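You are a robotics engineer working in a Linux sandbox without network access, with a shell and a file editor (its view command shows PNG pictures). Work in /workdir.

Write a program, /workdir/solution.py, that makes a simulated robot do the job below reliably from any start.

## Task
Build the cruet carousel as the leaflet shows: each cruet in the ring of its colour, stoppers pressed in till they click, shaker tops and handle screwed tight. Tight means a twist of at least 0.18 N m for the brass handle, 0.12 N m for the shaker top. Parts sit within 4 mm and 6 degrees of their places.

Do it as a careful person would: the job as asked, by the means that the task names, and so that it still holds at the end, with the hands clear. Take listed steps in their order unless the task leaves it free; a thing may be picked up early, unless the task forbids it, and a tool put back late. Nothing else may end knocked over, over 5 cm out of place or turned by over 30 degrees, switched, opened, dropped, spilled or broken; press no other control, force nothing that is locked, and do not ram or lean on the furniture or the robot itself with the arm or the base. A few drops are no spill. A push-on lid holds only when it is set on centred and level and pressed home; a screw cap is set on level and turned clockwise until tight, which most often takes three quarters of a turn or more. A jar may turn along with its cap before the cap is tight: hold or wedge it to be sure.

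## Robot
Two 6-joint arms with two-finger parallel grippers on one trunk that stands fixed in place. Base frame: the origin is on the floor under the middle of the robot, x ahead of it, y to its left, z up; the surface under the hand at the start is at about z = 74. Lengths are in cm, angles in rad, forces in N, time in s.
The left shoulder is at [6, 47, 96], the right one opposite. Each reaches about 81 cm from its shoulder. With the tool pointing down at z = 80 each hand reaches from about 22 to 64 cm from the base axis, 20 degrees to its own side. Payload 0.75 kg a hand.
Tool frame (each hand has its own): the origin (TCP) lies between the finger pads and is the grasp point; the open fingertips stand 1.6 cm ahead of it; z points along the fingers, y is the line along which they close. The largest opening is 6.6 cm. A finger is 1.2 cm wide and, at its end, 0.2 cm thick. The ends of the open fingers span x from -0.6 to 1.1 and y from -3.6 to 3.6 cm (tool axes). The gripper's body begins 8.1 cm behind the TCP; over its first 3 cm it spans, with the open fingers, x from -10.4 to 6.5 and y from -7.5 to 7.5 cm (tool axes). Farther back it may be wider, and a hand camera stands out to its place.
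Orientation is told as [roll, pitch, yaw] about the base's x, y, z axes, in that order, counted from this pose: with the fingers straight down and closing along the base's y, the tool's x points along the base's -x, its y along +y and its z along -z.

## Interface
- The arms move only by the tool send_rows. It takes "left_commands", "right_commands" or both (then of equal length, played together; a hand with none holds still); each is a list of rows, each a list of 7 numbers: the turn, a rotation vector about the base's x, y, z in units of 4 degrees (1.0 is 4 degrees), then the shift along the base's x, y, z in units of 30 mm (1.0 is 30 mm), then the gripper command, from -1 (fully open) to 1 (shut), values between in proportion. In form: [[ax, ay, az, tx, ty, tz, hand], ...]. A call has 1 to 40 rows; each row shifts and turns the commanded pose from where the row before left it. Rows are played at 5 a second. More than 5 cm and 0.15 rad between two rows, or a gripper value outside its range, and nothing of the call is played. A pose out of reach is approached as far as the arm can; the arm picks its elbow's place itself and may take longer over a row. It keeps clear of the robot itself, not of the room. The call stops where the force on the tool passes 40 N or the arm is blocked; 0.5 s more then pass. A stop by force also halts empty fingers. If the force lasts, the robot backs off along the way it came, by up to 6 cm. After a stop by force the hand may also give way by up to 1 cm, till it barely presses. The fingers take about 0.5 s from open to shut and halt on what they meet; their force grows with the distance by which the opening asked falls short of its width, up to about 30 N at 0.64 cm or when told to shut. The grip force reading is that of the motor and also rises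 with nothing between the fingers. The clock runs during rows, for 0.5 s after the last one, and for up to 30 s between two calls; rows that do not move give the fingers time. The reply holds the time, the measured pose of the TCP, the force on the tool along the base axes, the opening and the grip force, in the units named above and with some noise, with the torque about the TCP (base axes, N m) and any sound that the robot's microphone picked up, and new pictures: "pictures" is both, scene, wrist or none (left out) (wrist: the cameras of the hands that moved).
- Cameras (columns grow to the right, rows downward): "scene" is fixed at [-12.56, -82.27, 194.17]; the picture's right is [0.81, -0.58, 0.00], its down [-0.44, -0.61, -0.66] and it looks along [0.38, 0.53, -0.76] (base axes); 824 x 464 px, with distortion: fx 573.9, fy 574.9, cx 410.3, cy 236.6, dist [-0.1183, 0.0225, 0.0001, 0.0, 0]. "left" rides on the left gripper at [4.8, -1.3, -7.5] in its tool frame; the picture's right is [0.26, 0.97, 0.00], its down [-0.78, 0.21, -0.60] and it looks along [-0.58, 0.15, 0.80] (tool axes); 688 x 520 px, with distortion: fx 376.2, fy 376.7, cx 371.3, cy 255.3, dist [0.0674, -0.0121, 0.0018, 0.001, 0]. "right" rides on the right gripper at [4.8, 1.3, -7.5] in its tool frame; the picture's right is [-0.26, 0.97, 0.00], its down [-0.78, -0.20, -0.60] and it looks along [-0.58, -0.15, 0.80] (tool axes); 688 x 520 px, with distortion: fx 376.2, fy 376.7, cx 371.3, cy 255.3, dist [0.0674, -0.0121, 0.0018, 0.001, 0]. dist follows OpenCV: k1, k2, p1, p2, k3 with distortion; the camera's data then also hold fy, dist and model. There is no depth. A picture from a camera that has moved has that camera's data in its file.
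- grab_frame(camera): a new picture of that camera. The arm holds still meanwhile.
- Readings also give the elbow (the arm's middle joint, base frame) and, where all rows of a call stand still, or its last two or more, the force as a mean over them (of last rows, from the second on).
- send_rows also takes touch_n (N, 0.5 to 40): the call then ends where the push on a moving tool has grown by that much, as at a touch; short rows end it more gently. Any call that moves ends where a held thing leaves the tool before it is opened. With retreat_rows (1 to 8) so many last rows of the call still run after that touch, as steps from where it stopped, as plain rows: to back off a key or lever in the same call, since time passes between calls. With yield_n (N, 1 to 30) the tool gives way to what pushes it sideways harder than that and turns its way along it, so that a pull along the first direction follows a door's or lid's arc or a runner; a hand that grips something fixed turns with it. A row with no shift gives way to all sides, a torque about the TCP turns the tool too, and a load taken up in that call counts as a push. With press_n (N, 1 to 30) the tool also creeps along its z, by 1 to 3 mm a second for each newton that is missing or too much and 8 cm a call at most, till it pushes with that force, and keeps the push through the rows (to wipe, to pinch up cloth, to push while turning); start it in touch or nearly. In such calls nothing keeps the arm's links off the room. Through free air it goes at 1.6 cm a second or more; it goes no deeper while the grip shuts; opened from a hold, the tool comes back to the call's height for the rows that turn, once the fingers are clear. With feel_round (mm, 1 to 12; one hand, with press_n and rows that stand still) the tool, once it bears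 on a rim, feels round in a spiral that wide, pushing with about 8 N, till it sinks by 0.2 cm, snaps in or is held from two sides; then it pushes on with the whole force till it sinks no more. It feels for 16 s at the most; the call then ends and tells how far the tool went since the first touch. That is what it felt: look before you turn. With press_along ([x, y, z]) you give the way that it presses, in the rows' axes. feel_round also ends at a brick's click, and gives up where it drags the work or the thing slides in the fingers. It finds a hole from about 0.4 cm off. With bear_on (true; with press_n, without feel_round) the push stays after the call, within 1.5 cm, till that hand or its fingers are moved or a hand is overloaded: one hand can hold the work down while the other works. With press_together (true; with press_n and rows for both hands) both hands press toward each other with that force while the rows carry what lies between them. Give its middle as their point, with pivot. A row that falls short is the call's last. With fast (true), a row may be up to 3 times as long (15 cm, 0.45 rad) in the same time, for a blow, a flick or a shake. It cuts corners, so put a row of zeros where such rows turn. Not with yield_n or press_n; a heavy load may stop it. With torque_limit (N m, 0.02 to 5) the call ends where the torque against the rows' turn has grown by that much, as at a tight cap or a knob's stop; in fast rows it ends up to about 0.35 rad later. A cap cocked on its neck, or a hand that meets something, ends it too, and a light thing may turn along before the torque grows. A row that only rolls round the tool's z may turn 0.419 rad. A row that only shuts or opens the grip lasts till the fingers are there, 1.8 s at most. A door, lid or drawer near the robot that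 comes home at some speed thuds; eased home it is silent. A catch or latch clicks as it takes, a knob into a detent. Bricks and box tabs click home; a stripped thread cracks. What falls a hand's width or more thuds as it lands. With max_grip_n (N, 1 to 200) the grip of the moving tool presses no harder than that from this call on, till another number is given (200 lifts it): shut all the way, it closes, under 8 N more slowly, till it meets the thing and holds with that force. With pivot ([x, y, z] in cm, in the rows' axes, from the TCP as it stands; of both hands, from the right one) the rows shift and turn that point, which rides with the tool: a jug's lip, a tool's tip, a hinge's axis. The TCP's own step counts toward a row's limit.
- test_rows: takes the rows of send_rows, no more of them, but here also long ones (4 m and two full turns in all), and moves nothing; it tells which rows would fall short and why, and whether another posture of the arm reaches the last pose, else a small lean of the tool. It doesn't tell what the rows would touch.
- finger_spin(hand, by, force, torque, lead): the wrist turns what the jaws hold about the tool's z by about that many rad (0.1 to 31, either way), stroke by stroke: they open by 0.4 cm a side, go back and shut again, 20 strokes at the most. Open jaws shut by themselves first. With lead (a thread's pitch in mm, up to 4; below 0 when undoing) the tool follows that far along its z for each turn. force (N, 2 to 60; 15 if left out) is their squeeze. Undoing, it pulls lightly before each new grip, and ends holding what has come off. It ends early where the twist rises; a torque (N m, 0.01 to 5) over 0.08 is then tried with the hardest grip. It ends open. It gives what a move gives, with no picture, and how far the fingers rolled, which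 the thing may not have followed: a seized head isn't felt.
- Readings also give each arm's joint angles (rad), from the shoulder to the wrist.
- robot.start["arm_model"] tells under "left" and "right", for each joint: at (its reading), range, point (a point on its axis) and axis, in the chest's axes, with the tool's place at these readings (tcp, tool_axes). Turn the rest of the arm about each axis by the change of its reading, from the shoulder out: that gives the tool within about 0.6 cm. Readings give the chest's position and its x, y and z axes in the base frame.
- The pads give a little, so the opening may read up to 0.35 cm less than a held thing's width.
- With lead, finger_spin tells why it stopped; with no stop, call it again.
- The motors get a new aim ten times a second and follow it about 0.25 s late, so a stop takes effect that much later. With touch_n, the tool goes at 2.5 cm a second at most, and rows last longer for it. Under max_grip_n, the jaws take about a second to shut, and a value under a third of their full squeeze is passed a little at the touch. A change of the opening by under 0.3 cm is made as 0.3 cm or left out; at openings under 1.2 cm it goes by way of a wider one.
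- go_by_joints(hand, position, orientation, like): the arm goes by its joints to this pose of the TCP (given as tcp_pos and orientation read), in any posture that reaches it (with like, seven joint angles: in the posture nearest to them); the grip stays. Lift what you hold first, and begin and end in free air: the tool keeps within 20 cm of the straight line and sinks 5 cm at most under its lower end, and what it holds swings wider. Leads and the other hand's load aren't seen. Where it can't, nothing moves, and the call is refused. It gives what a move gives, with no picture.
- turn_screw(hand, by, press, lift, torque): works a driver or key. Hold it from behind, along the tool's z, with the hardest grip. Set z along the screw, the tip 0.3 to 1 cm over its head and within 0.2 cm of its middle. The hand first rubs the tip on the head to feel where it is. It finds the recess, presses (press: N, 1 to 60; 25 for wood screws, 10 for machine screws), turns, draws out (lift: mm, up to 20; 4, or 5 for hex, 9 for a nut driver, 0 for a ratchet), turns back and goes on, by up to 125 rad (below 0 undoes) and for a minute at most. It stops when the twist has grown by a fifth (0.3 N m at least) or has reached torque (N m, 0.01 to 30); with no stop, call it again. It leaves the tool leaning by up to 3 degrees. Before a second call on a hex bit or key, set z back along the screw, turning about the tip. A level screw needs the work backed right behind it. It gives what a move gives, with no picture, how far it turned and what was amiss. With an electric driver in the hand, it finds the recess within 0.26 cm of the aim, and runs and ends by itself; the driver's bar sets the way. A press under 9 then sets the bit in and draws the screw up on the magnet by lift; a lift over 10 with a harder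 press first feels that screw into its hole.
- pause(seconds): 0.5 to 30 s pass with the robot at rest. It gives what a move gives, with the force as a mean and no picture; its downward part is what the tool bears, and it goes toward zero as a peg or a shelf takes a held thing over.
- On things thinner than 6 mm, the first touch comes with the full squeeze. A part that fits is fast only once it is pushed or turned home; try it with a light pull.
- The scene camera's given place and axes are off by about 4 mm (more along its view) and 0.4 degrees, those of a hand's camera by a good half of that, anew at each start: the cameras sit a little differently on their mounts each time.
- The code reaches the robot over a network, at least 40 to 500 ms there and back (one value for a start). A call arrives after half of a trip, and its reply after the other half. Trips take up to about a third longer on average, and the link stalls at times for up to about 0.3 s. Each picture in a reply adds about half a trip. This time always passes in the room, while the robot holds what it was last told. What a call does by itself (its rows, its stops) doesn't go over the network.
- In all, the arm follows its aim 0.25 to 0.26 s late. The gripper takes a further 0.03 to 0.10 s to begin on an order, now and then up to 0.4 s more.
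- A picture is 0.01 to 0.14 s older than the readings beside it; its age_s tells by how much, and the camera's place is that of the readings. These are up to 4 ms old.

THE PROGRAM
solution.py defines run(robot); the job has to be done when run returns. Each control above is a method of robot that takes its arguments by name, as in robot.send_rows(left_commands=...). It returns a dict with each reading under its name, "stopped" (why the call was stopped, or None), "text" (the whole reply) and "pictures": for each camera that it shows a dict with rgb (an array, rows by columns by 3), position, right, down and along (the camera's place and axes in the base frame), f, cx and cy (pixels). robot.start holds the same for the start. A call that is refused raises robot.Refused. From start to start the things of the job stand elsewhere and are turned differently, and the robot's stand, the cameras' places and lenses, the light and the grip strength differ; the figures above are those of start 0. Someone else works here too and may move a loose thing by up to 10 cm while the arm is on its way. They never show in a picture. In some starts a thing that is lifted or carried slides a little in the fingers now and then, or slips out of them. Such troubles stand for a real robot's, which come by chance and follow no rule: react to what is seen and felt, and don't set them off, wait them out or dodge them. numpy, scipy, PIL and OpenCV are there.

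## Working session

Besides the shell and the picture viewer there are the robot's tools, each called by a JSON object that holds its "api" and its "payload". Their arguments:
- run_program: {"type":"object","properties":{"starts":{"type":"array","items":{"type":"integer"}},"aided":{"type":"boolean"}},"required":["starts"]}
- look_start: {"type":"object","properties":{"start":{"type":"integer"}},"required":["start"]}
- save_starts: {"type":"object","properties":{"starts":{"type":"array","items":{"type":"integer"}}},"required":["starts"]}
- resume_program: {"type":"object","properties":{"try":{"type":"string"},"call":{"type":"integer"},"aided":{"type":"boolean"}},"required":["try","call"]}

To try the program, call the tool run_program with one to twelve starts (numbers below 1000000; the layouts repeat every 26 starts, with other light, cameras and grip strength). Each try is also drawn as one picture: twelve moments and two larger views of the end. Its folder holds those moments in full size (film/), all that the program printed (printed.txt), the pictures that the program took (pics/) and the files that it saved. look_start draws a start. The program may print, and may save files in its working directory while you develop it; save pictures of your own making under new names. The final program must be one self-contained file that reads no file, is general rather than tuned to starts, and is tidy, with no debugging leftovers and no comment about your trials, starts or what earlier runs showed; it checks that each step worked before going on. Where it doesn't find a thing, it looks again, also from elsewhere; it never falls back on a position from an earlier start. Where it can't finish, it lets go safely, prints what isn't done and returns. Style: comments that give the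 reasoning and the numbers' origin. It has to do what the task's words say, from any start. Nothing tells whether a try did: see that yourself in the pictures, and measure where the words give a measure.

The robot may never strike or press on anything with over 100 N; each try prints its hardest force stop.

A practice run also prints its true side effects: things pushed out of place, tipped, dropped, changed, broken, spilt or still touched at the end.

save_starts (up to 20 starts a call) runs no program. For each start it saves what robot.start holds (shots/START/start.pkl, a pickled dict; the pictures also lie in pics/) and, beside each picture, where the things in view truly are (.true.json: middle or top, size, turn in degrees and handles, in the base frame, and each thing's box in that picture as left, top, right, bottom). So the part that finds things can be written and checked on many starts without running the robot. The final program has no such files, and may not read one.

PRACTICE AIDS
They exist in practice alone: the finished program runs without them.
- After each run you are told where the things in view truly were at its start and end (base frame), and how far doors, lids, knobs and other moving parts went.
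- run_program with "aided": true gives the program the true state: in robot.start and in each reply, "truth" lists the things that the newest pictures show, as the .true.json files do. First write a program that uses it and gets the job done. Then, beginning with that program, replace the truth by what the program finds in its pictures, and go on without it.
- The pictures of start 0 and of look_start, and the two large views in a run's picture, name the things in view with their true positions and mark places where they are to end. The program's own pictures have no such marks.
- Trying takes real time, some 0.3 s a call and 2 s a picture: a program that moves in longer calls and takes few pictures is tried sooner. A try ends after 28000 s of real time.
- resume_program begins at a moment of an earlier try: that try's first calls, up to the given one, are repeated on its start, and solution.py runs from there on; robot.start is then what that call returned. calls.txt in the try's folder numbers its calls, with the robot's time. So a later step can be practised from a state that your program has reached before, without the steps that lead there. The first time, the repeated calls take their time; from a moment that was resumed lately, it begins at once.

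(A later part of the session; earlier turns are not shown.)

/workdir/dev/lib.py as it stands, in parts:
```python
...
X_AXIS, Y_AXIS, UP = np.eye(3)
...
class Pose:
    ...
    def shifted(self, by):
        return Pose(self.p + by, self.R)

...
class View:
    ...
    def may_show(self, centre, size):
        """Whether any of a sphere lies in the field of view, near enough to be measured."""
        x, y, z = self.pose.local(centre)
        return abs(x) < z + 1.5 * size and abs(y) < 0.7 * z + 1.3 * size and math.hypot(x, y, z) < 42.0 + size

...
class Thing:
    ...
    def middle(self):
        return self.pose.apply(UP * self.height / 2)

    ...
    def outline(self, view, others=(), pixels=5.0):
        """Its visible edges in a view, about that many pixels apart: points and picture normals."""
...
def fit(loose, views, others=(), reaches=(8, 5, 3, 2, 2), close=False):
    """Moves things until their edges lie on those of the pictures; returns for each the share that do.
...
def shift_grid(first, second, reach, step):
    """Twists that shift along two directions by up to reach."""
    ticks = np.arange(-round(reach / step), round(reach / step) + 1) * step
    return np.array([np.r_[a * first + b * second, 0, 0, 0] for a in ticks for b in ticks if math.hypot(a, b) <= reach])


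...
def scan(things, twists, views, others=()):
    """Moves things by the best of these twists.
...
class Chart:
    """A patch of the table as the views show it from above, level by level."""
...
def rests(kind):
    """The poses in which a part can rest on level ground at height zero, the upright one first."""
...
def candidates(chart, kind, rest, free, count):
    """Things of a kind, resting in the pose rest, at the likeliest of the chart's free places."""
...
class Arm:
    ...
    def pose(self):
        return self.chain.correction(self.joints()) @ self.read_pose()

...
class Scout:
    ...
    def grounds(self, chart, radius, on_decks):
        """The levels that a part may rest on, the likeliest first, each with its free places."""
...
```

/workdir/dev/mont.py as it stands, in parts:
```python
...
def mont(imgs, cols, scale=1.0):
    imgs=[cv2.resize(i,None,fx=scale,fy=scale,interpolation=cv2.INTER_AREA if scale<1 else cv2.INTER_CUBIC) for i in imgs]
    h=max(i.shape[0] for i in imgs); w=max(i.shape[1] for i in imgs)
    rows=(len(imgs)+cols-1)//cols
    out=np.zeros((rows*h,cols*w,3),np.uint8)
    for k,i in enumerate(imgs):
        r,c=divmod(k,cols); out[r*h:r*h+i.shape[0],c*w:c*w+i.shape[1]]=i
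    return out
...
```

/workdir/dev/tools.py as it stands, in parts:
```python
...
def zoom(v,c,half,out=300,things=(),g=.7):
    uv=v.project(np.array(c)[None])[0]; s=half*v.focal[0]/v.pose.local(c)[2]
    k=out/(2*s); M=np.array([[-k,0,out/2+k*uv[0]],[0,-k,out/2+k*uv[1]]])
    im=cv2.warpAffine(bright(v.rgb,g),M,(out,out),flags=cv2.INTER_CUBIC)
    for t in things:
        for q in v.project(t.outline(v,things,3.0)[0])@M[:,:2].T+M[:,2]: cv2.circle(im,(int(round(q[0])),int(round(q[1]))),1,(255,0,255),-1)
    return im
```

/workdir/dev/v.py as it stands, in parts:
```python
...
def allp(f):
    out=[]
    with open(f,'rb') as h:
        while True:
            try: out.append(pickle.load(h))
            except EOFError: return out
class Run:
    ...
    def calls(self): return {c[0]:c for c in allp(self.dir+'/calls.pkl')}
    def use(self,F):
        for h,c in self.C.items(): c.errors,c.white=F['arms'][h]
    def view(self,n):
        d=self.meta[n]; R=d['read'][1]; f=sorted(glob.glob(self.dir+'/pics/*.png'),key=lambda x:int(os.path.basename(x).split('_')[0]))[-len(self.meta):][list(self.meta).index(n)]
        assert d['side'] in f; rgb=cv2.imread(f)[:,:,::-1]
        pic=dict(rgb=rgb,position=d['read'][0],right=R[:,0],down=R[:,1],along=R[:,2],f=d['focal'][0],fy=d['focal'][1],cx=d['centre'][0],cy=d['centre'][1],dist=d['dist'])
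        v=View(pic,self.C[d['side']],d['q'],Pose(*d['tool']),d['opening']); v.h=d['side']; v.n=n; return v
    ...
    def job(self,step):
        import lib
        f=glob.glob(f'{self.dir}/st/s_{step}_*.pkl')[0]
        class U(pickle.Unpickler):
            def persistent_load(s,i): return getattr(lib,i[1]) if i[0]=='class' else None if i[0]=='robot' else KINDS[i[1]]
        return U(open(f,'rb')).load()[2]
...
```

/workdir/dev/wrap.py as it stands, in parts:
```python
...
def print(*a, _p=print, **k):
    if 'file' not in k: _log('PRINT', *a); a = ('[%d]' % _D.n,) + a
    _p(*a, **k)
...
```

View /workdir/v/a.png

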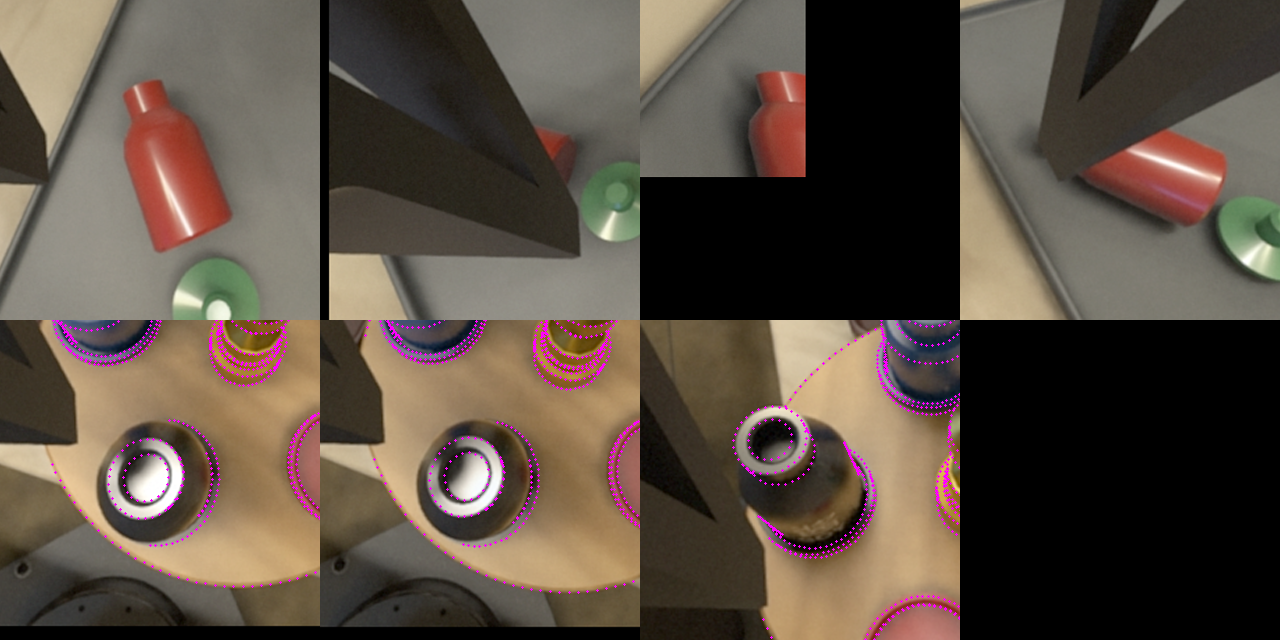

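```bash
cd /workdir/dev; cat > x2.py <<'E'
from v import *
import lib
ims=[]
for name,step,a,b,true in (('027_start12',28,766,807,[53.3,-27.0,76.5]),('027_start12',30,817,870,[53.3,-27.0,76.5]),('027_start9',25,748,788,[52.6,-37.1,76.5])):
  R=Run(name); J=R.job(step); R.use([f for f in R.fits if max(v[0] for v in f['views'])<=b][-1])
  V=[R.view(n) for n in R.meta if a<n<=b][:19]; true=np.array(true)
  chart=Chart(V,true[:2]-10,true[:2]+10)
  rest=rests('vinegar')[1]
  level,free=J.scout.grounds(chart,2.0,True)[0]
  t,=candidates(chart,'vinegar',rest.shifted(UP*level),free,1); p0=t.pose
  print(name,np.round(t.middle(),2),np.round(t.pose.R[:,2],2))
  for mode in ('old','wide','scan'):
    t.pose=p0; t0=time.process_time()
    if mode=='scan':
        arm=t.pose.p-t.middle()
        tw=np.concatenate([shift_grid(X_AXIS,Y_AXIS,0.5,0.1)+np.r_[np.cross(UP*s,arm),UP*s] for s in np.arange(-5,6)*0.03])
        scan([t],tw,V,J.bench.things)
    s=fit([([t],(0.2,0.2,0,0,0,0.2))],V,J.bench.things,(8,5,3,2,2) if mode=='wide' else (4,2,2))[t]; print('  ',mode,np.round(t.middle(),2),np.round(t.pose.R[:,2],2),'%.2f'%s,'%.1fs'%(time.process_time()-t0))
  near=sorted([v for v in V if v.may_show(true,0)],key=lambda v:-len(t.outline(v)[0]))[:4]
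  ims+=[zoom(v,true,5,320,[t]) for v in near]
cv2.imwrite('/workdir/v/a.png',mont(ims,4))
E
python x2.py
```

```text
027_start12 [ 53.6  -27.4   76.48] [ 0.71  0.71 -0.  ]
   old [ 53.58 -27.39  76.48] [ 0.71  0.7  -0.  ] 0.27 0.0s
   wide [ 53.49 -27.29  76.48] [ 0.77  0.64 -0.  ] 0.58 0.1s
   scan [ 53.48 -27.29  76.48] [ 0.77  0.64 -0.  ] 0.59 0.1s
027_start12 [ 53.6  -27.4   76.48] [ 0.71  0.71 -0.  ]
   old [ 53.61 -27.41  76.48] [ 0.72  0.69 -0.  ] 0.25 0.0s
   wide [ 53.49 -27.29  76.48] [ 0.77  0.64 -0.  ] 0.57 0.1s
   scan [ 53.48 -27.28  76.48] [ 0.77  0.64 -0.  ] 0.57 0.1s
027_start9 [ 52.1  -37.2   76.48] [ 0.97 -0.26 -0.  ]
   old [ 52.16 -37.23  76.48] [ 0.95 -0.3  -0.  ] 0.56 0.0s
   wide [ 52.16 -37.24  76.48] [ 0.95 -0.31 -0.  ] 0.60 0.1s
   scan [ 52.17 -37.23  76.48] [ 0.95 -0.31 -0.  ] 0.58 0.1s
```

View /workdir/v/a.png

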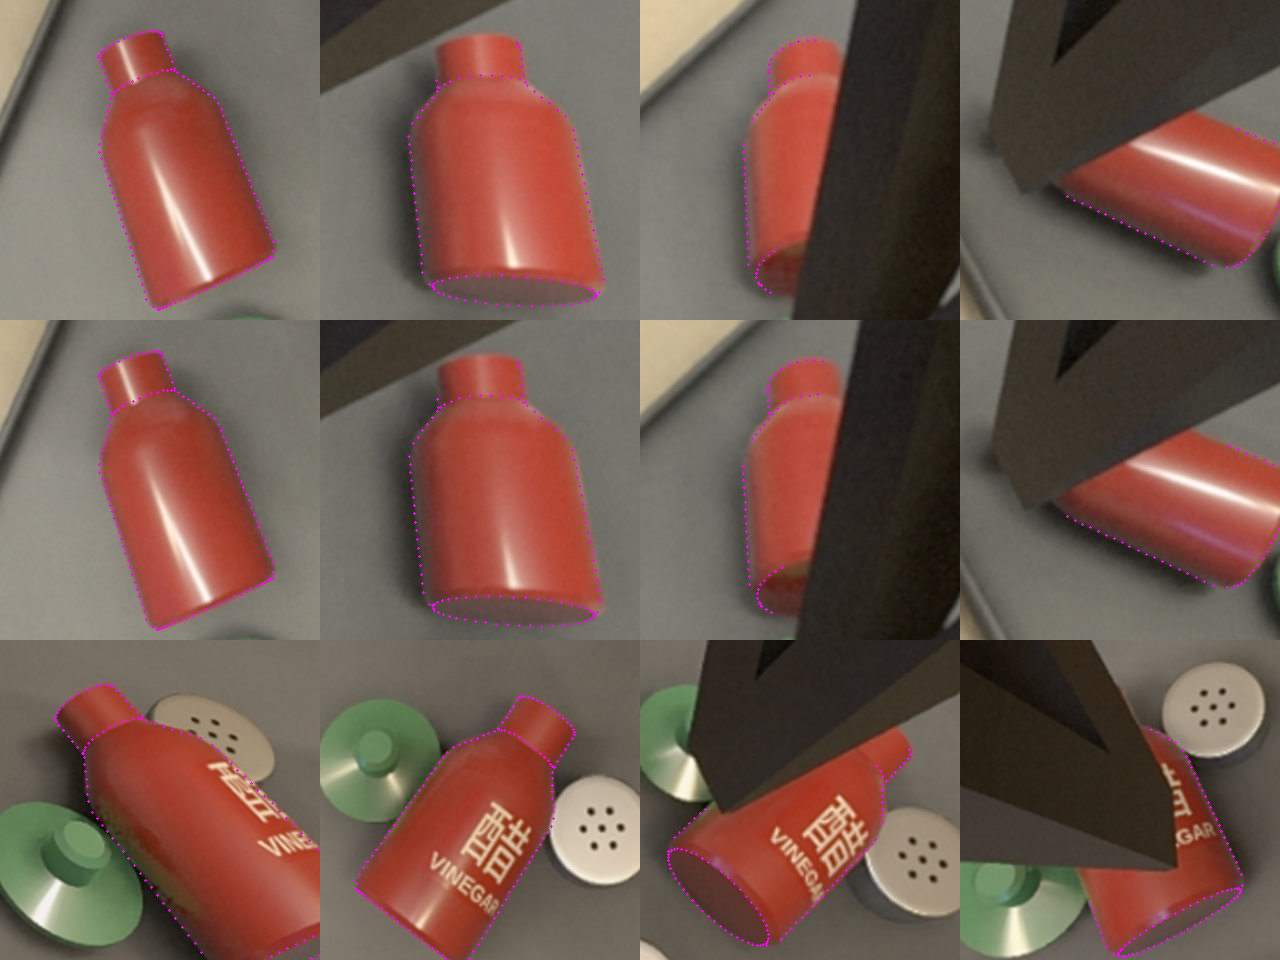

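```bash
cd /workdir/dev; python - <<'E'
from v import *
import re
for d in sorted(glob.glob('/workdir/runs/02[567]_start*')):
    L=open(d+'/log.txt').read()
    for m in re.finditer(r'(\d+) +[\d.]+ +PRINT.*?the (\w+) slipped',L):
        n=int(m[1]); C={c[0]:c for c in allp(d+'/calls.pkl')}
        k=max(j for j in range(n-3,n+1) if C[j][3].get('stopped')) if any(C[j][3].get('stopped') for j in range(n-3,n+1)) else n
        side='left' if 'left_commands' in C[k][2] else 'right'
        p=max(j for j in range(k) if j in C and side+'_commands' in C[j][2])
        print(d[14:],m[2],k,len(C[k][2][side+'_commands']),'rows',(C[k][3]['stopped'] or '')[:20],C[p][3][side+'_tcp_pos'],'->',C[k][3][side+'_tcp_pos'])
        for j in range(n,n+40):
            if j in C and C[j][3].get('truth') and C[j][1]=='grab_frame':
                t=[t for t in C[j][3]['truth'] if m[2] in t['name'] and 'lid' not in t['name']]
                if t: print('     landed',t[0]['centre'],'tilt',t[0]['tilt']); break
E
grep -h -E "PRINT (UP|topple)" ../runs/026_start*/log.txt | sed -E 's/ +/ /g' | cut -c1-140
```

```text
025_start0 pepper 412 10 rows stopped in row 5 (ri [41.16, -30.31, 79.44] -> [40.13, -27.68, 84.1]
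     landed [40.6, -29.9, 77.5] tilt 0
025_start24 chilli 483 16 rows stopped in row 6 (ri [49.14, -14.99, 78.96] -> [49.23, -14.69, 91.19]
     landed [45.5, -5.9, 76.4] tilt 180
026_start0 cage 84 19 rows stopped in row 6 (ri [53.71, -49.02, 79.17] -> [54.08, -49.05, 88.17]
     landed [53.6, -49.1, 75.4] tilt 0
027_start11 collar 276 32 rows stopped in row 5 (le [51.41, 49.71, 77.75] -> [53.09, 43.65, 79.5]
     landed [52.2, 46.0, 74.9] tilt 0
027_start12 platter 252 14 rows stopped in row 5 (le [53.13, 18.23, 77.67] -> [53.54, 17.96, 87.41]
     landed [52.9, 18.1, 76.1] tilt 0
027_start6 collar 285 15 rows stopped in row 7 (le [49.35, 27.05, 77.43] -> [47.71, 11.58, 81.9]
     landed [49.5, 18.6, 74.9] tilt 0
 94 198.4 PRINT topple pepper 1 Trouble('the pepper is not where it was')
 106 217.3 PRINT UP pepper 2
 108 223.8 PRINT topple stopper! 0 Trouble('the stopper is not where it was')
 120 243.0 PRINT UP stopper! 1
 166 331.3 PRINT UP chilli 2
 178 349.8 PRINT UP lid 1
 132 252.5 PRINT UP salt! 3
 178 323.6 PRINT UP handle 2
 224 401.8 PRINT topple stopper 2 Trouble('the stopper is not where it was')
 236 419.5 PRINT UP stopper 3
 266 477.0 PRINT topple vinegar! 0 Trouble('the vinegar is not where it was')
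 280 504.9 PRINT topple vinegar! 1 Trouble('the vinegar is not where it was')
 294 532.1 PRINT topple vinegar! 2 Trouble('the vinegar is not where it was')
 308 557.8 PRINT topple vinegar! 3 Trouble('the vinegar is not where it was')
 322 584.1 PRINT topple vinegar! 4 Trouble('the vinegar is not where it was')
 336 612.5 PRINT topple vinegar! 5 Trouble('the vinegar is not where it was')
 350 638.6 PRINT topple vinegar! 6 Trouble('the vinegar is not where it was')
 54 131.0 PRINT topple chilli! 0 Trouble('the chilli is not where it was')
 66 150.8 PRINT UP chilli! 1
 112 243.7 PRINT UP soy 2
 127 273.6 PRINT topple top! 0 Trouble('the top is not where it was')
 141 305.1 PRINT topple top! 1 Trouble('the top is not where it was')
 199 425.9 PRINT topple top! 2 Trouble('the top is not where it was')
 226 478.4 PRINT topple top! 3 Trouble('the top is not where it was')
 238 499.3 PRINT UP top! 4
```

```bash
cd /workdir; ls -la src dev; wc -l src/*
```

```text
dev:
total 1972
drwxr-xr-x  4 agent agent   4096 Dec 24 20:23 .
drwxr-xr-x 10 agent agent   4096 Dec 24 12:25 ..
-rw-r--r--  1 agent agent   4501 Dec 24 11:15 ba0.py
-rwxr-xr-x  1 agent agent    106 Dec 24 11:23 build.sh
-rw-r--r--  1 agent agent   4304 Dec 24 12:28 cache1.pkl
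-rw-r--r--  1 agent agent   4249 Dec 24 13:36 cache24.pkl
-rw-r--r--  1 agent agent 263036 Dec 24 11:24 cal0.pkl
-rw-r--r--  1 agent agent    389 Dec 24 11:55 cal0b.pkl
-rw-r--r--  1 agent agent 434990 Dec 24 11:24 cal3.pkl
-rw-r--r--  1 agent agent 351684 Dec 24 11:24 cal9.pkl
-rw-r--r--  1 agent agent   1198 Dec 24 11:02 cam0.py
-rw-r--r--  1 agent agent     57 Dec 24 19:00 cfg
-rwxr-xr-x  1 agent agent    275 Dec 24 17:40 dev.sh
-rw-r--r--  1 agent agent    993 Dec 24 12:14 devrun.py
-rw-r--r--  1 agent agent    412 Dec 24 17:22 ed.py
-rw-r--r--  1 agent agent   1297 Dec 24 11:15 err0.py
-rw-r--r--  1 agent agent   3143 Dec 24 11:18 err1.py
-rw-r--r--  1 agent agent   1420 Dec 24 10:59 ex1.py
-rw-r--r--  1 agent agent   1021 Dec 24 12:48 ex10.py
-rw-r--r--  1 agent agent   1108 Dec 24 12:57 ex11.py
-rw-r--r--  1 agent agent    641 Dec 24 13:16 ex12.py
-rw-r--r--  1 agent agent   1596 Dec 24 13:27 ex13.py
-rw-r--r--  1 agent agent   1124 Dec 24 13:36 ex14.py
-rw-r--r--  1 agent agent   1474 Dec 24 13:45 ex15.py
-rw-r--r--  1 agent agent   1121 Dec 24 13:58 ex16.py
-rw-r--r--  1 agent agent   1465 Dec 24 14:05 ex17.py
-rw-r--r--  1 agent agent   1130 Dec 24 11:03 ex2.py
-rw-r--r--  1 agent agent   1249 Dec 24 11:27 ex3.py
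-rw-r--r--  1 agent agent   1658 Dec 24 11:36 ex4.py
-rw-r--r--  1 agent agent   1299 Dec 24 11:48 ex5.py
-rw-r--r--  1 agent agent   1587 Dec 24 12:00 ex6.py
-rw-r--r--  1 agent agent    973 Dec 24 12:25 ex7.py
-rw-r--r--  1 agent agent   1644 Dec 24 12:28 ex8.py
-rw-r--r--  1 agent agent    762 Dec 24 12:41 ex9.py
-rw-r--r--  1 agent agent   1842 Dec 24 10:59 ex_lib.py
-rw-r--r--  1 agent agent   6922 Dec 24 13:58 exlib.py
-rwxr-xr-x  1 agent agent    136 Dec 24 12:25 go.sh
-rw-r--r--  1 agent agent   1805 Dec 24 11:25 heat.py
-rw-r--r--  1 agent agent    604 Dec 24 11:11 kin0.py
-rwxr-xr-x  1 agent agent    225 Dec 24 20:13 lg
-rw-r--r--  1 agent agent 132715 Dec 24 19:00 lib.py
-rw-r--r--  1 agent agent    923 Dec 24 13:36 mkcache.py
-rw-r--r--  1 agent agent   3761 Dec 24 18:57 mock.py
-rw-r--r--  1 agent agent    714 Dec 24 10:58 mont.py
-rw-r--r--  1 agent agent   4875 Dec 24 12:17 prof.py
-rw-r--r--  1 agent agent   1229 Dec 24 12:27 sf.py
-rw-r--r--  1 agent agent    976 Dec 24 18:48 sh.py
drwxr-xr-x  2 agent agent   4096 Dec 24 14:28 src_old1
drwxr-xr-x  2 agent agent   4096 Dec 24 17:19 src_old2
-rw-r--r--  1 agent agent   1025 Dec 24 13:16 stiff.py
-rw-r--r--  1 agent agent      3 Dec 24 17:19 stop
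-rw-r--r--  1 agent agent   1326 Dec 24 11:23 t1.py
-rw-r--r--  1 agent agent   1209 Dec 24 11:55 t10.py
-rw-r--r--  1 agent agent   1330 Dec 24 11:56 t11.py
-rw-r--r--  1 agent agent    791 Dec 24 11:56 t12.py
-rw-r--r--  1 agent agent    788 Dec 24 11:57 t13.py
-rw-r--r--  1 agent agent    393 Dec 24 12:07 t14.py
-rw-r--r--  1 agent agent    826 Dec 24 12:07 t15.py
-rw-r--r--  1 agent agent   1274 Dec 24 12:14 t16.py
-rw-r--r--  1 agent agent   3046 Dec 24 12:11 t17.py
-rw-r--r--  1 agent agent   4813 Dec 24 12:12 t18.py
-rw-r--r--  1 agent agent    474 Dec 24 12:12 t19.py
-rw-r--r--  1 agent agent    475 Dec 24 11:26 t2.py
-rw-r--r--  1 agent agent    977 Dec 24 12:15 t20.py
-rw-r--r--  1 agent agent    312 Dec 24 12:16 t21.py
-rw-r--r--  1 agent agent    414 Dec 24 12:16 t22.py
-rw-r--r--  1 agent agent    555 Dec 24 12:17 t23.py
-rw-r--r--  1 agent agent    703 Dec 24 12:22 t24.py
-rw-r--r--  1 agent agent    846 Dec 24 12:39 t25.py
-rw-r--r--  1 agent agent    409 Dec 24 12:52 t26.py
-rw-r--r--  1 agent agent    233 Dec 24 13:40 t27.py
-rw-r--r--  1 agent agent   1193 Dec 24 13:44 t28.py
-rw-r--r--  1 agent agent    406 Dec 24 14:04 t29.py
-rw-r--r--  1 agent agent   1076 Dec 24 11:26 t3.py
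-rw-r--r--  1 agent agent    503 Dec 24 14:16 t30.py
-rw-r--r--  1 agent agent   1367 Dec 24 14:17 t31.py
-rw-r--r--  1 agent agent   1479 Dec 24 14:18 t32.py
-rw-r--r--  1 agent agent    730 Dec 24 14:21 t33.py
-rw-r--r--  1 agent agent   1089 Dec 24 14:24 t34.py
-rw-r--r--  1 agent agent   1254 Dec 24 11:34 t4.py
-rw-r--r--  1 agent agent    749 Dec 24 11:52 t5.py
-rw-r--r--  1 agent agent    251 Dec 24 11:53 t6.py
-rw-r--r--  1 agent agent    425 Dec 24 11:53 t7.py
-rw-r--r--  1 agent agent    861 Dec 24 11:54 t8.py
-rw-r--r--  1 agent agent    933 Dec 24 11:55 t9.py
-rw-r--r--  1 agent agent   3888 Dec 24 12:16 tools.py
-rw-r--r--  1 agent agent   1704 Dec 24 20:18 tops.py
-rw-r--r--  1 agent agent   1198 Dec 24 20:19 tops2.py
-rw-r--r--  1 agent agent    631 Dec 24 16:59 tr.py
-rw-r--r--  1 agent agent 269803 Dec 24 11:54 tr0b.pkl
-rw-r--r--  1 agent agent   1690 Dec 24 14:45 u1.py
-rw-r--r--  1 agent agent    832 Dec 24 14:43 u2.py
-rw-r--r--  1 agent agent    922 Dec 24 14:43 u3.py
-rw-r--r--  1 agent agent    377 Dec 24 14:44 u4.py
-rw-r--r--  1 agent agent   1831 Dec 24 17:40 u5.py
-rw-r--r--  1 agent agent   1129 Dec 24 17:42 u6.py
-rw-r--r--  1 agent agent   2555 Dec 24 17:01 v.py
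-rw-r--r--  1 agent agent   1185 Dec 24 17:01 w1.py
-rw-r--r--  1 agent agent   1517 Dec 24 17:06 w2.py
-rw-r--r--  1 agent agent  72185 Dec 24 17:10 w3.pkl
-rw-r--r--  1 agent agent   2345 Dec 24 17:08 w3.py
-rw-r--r--  1 agent agent  16836 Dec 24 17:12 w4.pkl
-rw-r--r--  1 agent agent   1700 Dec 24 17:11 w4.py
-rw-r--r--  1 agent agent   1402 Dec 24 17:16 w5.py
-rw-r--r--  1 agent agent    690 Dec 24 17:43 w6.py
-rw-r--r--  1 agent agent   1200 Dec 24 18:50 w7.py
-rw-r--r--  1 agent agent   1552 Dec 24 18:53 w8.py
-rw-r--r--  1 agent agent   1057 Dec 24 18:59 w9.py
-rw-r--r--  1 agent agent  10113 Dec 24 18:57 wrap.py
-rw-r--r--  1 agent agent   1165 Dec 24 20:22 x1.py
-rw-r--r--  1 agent agent   1295 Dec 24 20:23 x2.py
-rw-r--r--  1 agent agent    724 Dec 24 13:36 zz.py

src:
total 168
drwxr-xr-x  2 agent agent  4096 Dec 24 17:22 .
drwxr-xr-x 10 agent agent  4096 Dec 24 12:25 ..
-rw-r--r--  1 agent agent  6189 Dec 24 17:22 a_kin.py
-rw-r--r--  1 agent agent  7549 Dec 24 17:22 b_view.py
-rw-r--r--  1 agent agent  4950 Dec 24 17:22 c_calib.py
-rw-r--r--  1 agent agent 18118 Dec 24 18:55 d_shape.py
-rw-r--r--  1 agent agent  3281 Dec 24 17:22 e_parts.py
-rw-r--r--  1 agent agent 13739 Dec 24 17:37 f_find.py
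-rw-r--r--  1 agent agent 13633 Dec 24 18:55 g_arm.py
-rw-r--r--  1 agent agent  5105 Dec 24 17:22 h_plan.py
-rw-r--r--  1 agent agent  8407 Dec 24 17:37 i_work.py
-rw-r--r--  1 agent agent  9971 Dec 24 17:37 j_scout.py
-rw-r--r--  1 agent agent  8955 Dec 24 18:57 k_carousel.py
-rw-r--r--  1 agent agent 11579 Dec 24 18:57 l_hands.py
-rw-r--r--  1 agent agent 10904 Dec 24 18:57 m_turn.py
-rw-r--r--  1 agent agent 10335 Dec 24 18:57 z_run.py
   155 src/a_kin.py
   147 src/b_view.py
    95 src/c_calib.py
   327 src/d_shape.py
    60 src/e_parts.py
   262 src/f_find.py
   290 src/g_arm.py
   120 src/h_plan.py
   157 src/i_work.py
   177 src/j_scout.py
   181 src/k_carousel.py
   224 src/l_hands.py
   192 src/m_turn.py
   207 src/z_run.py
  2594 total
```

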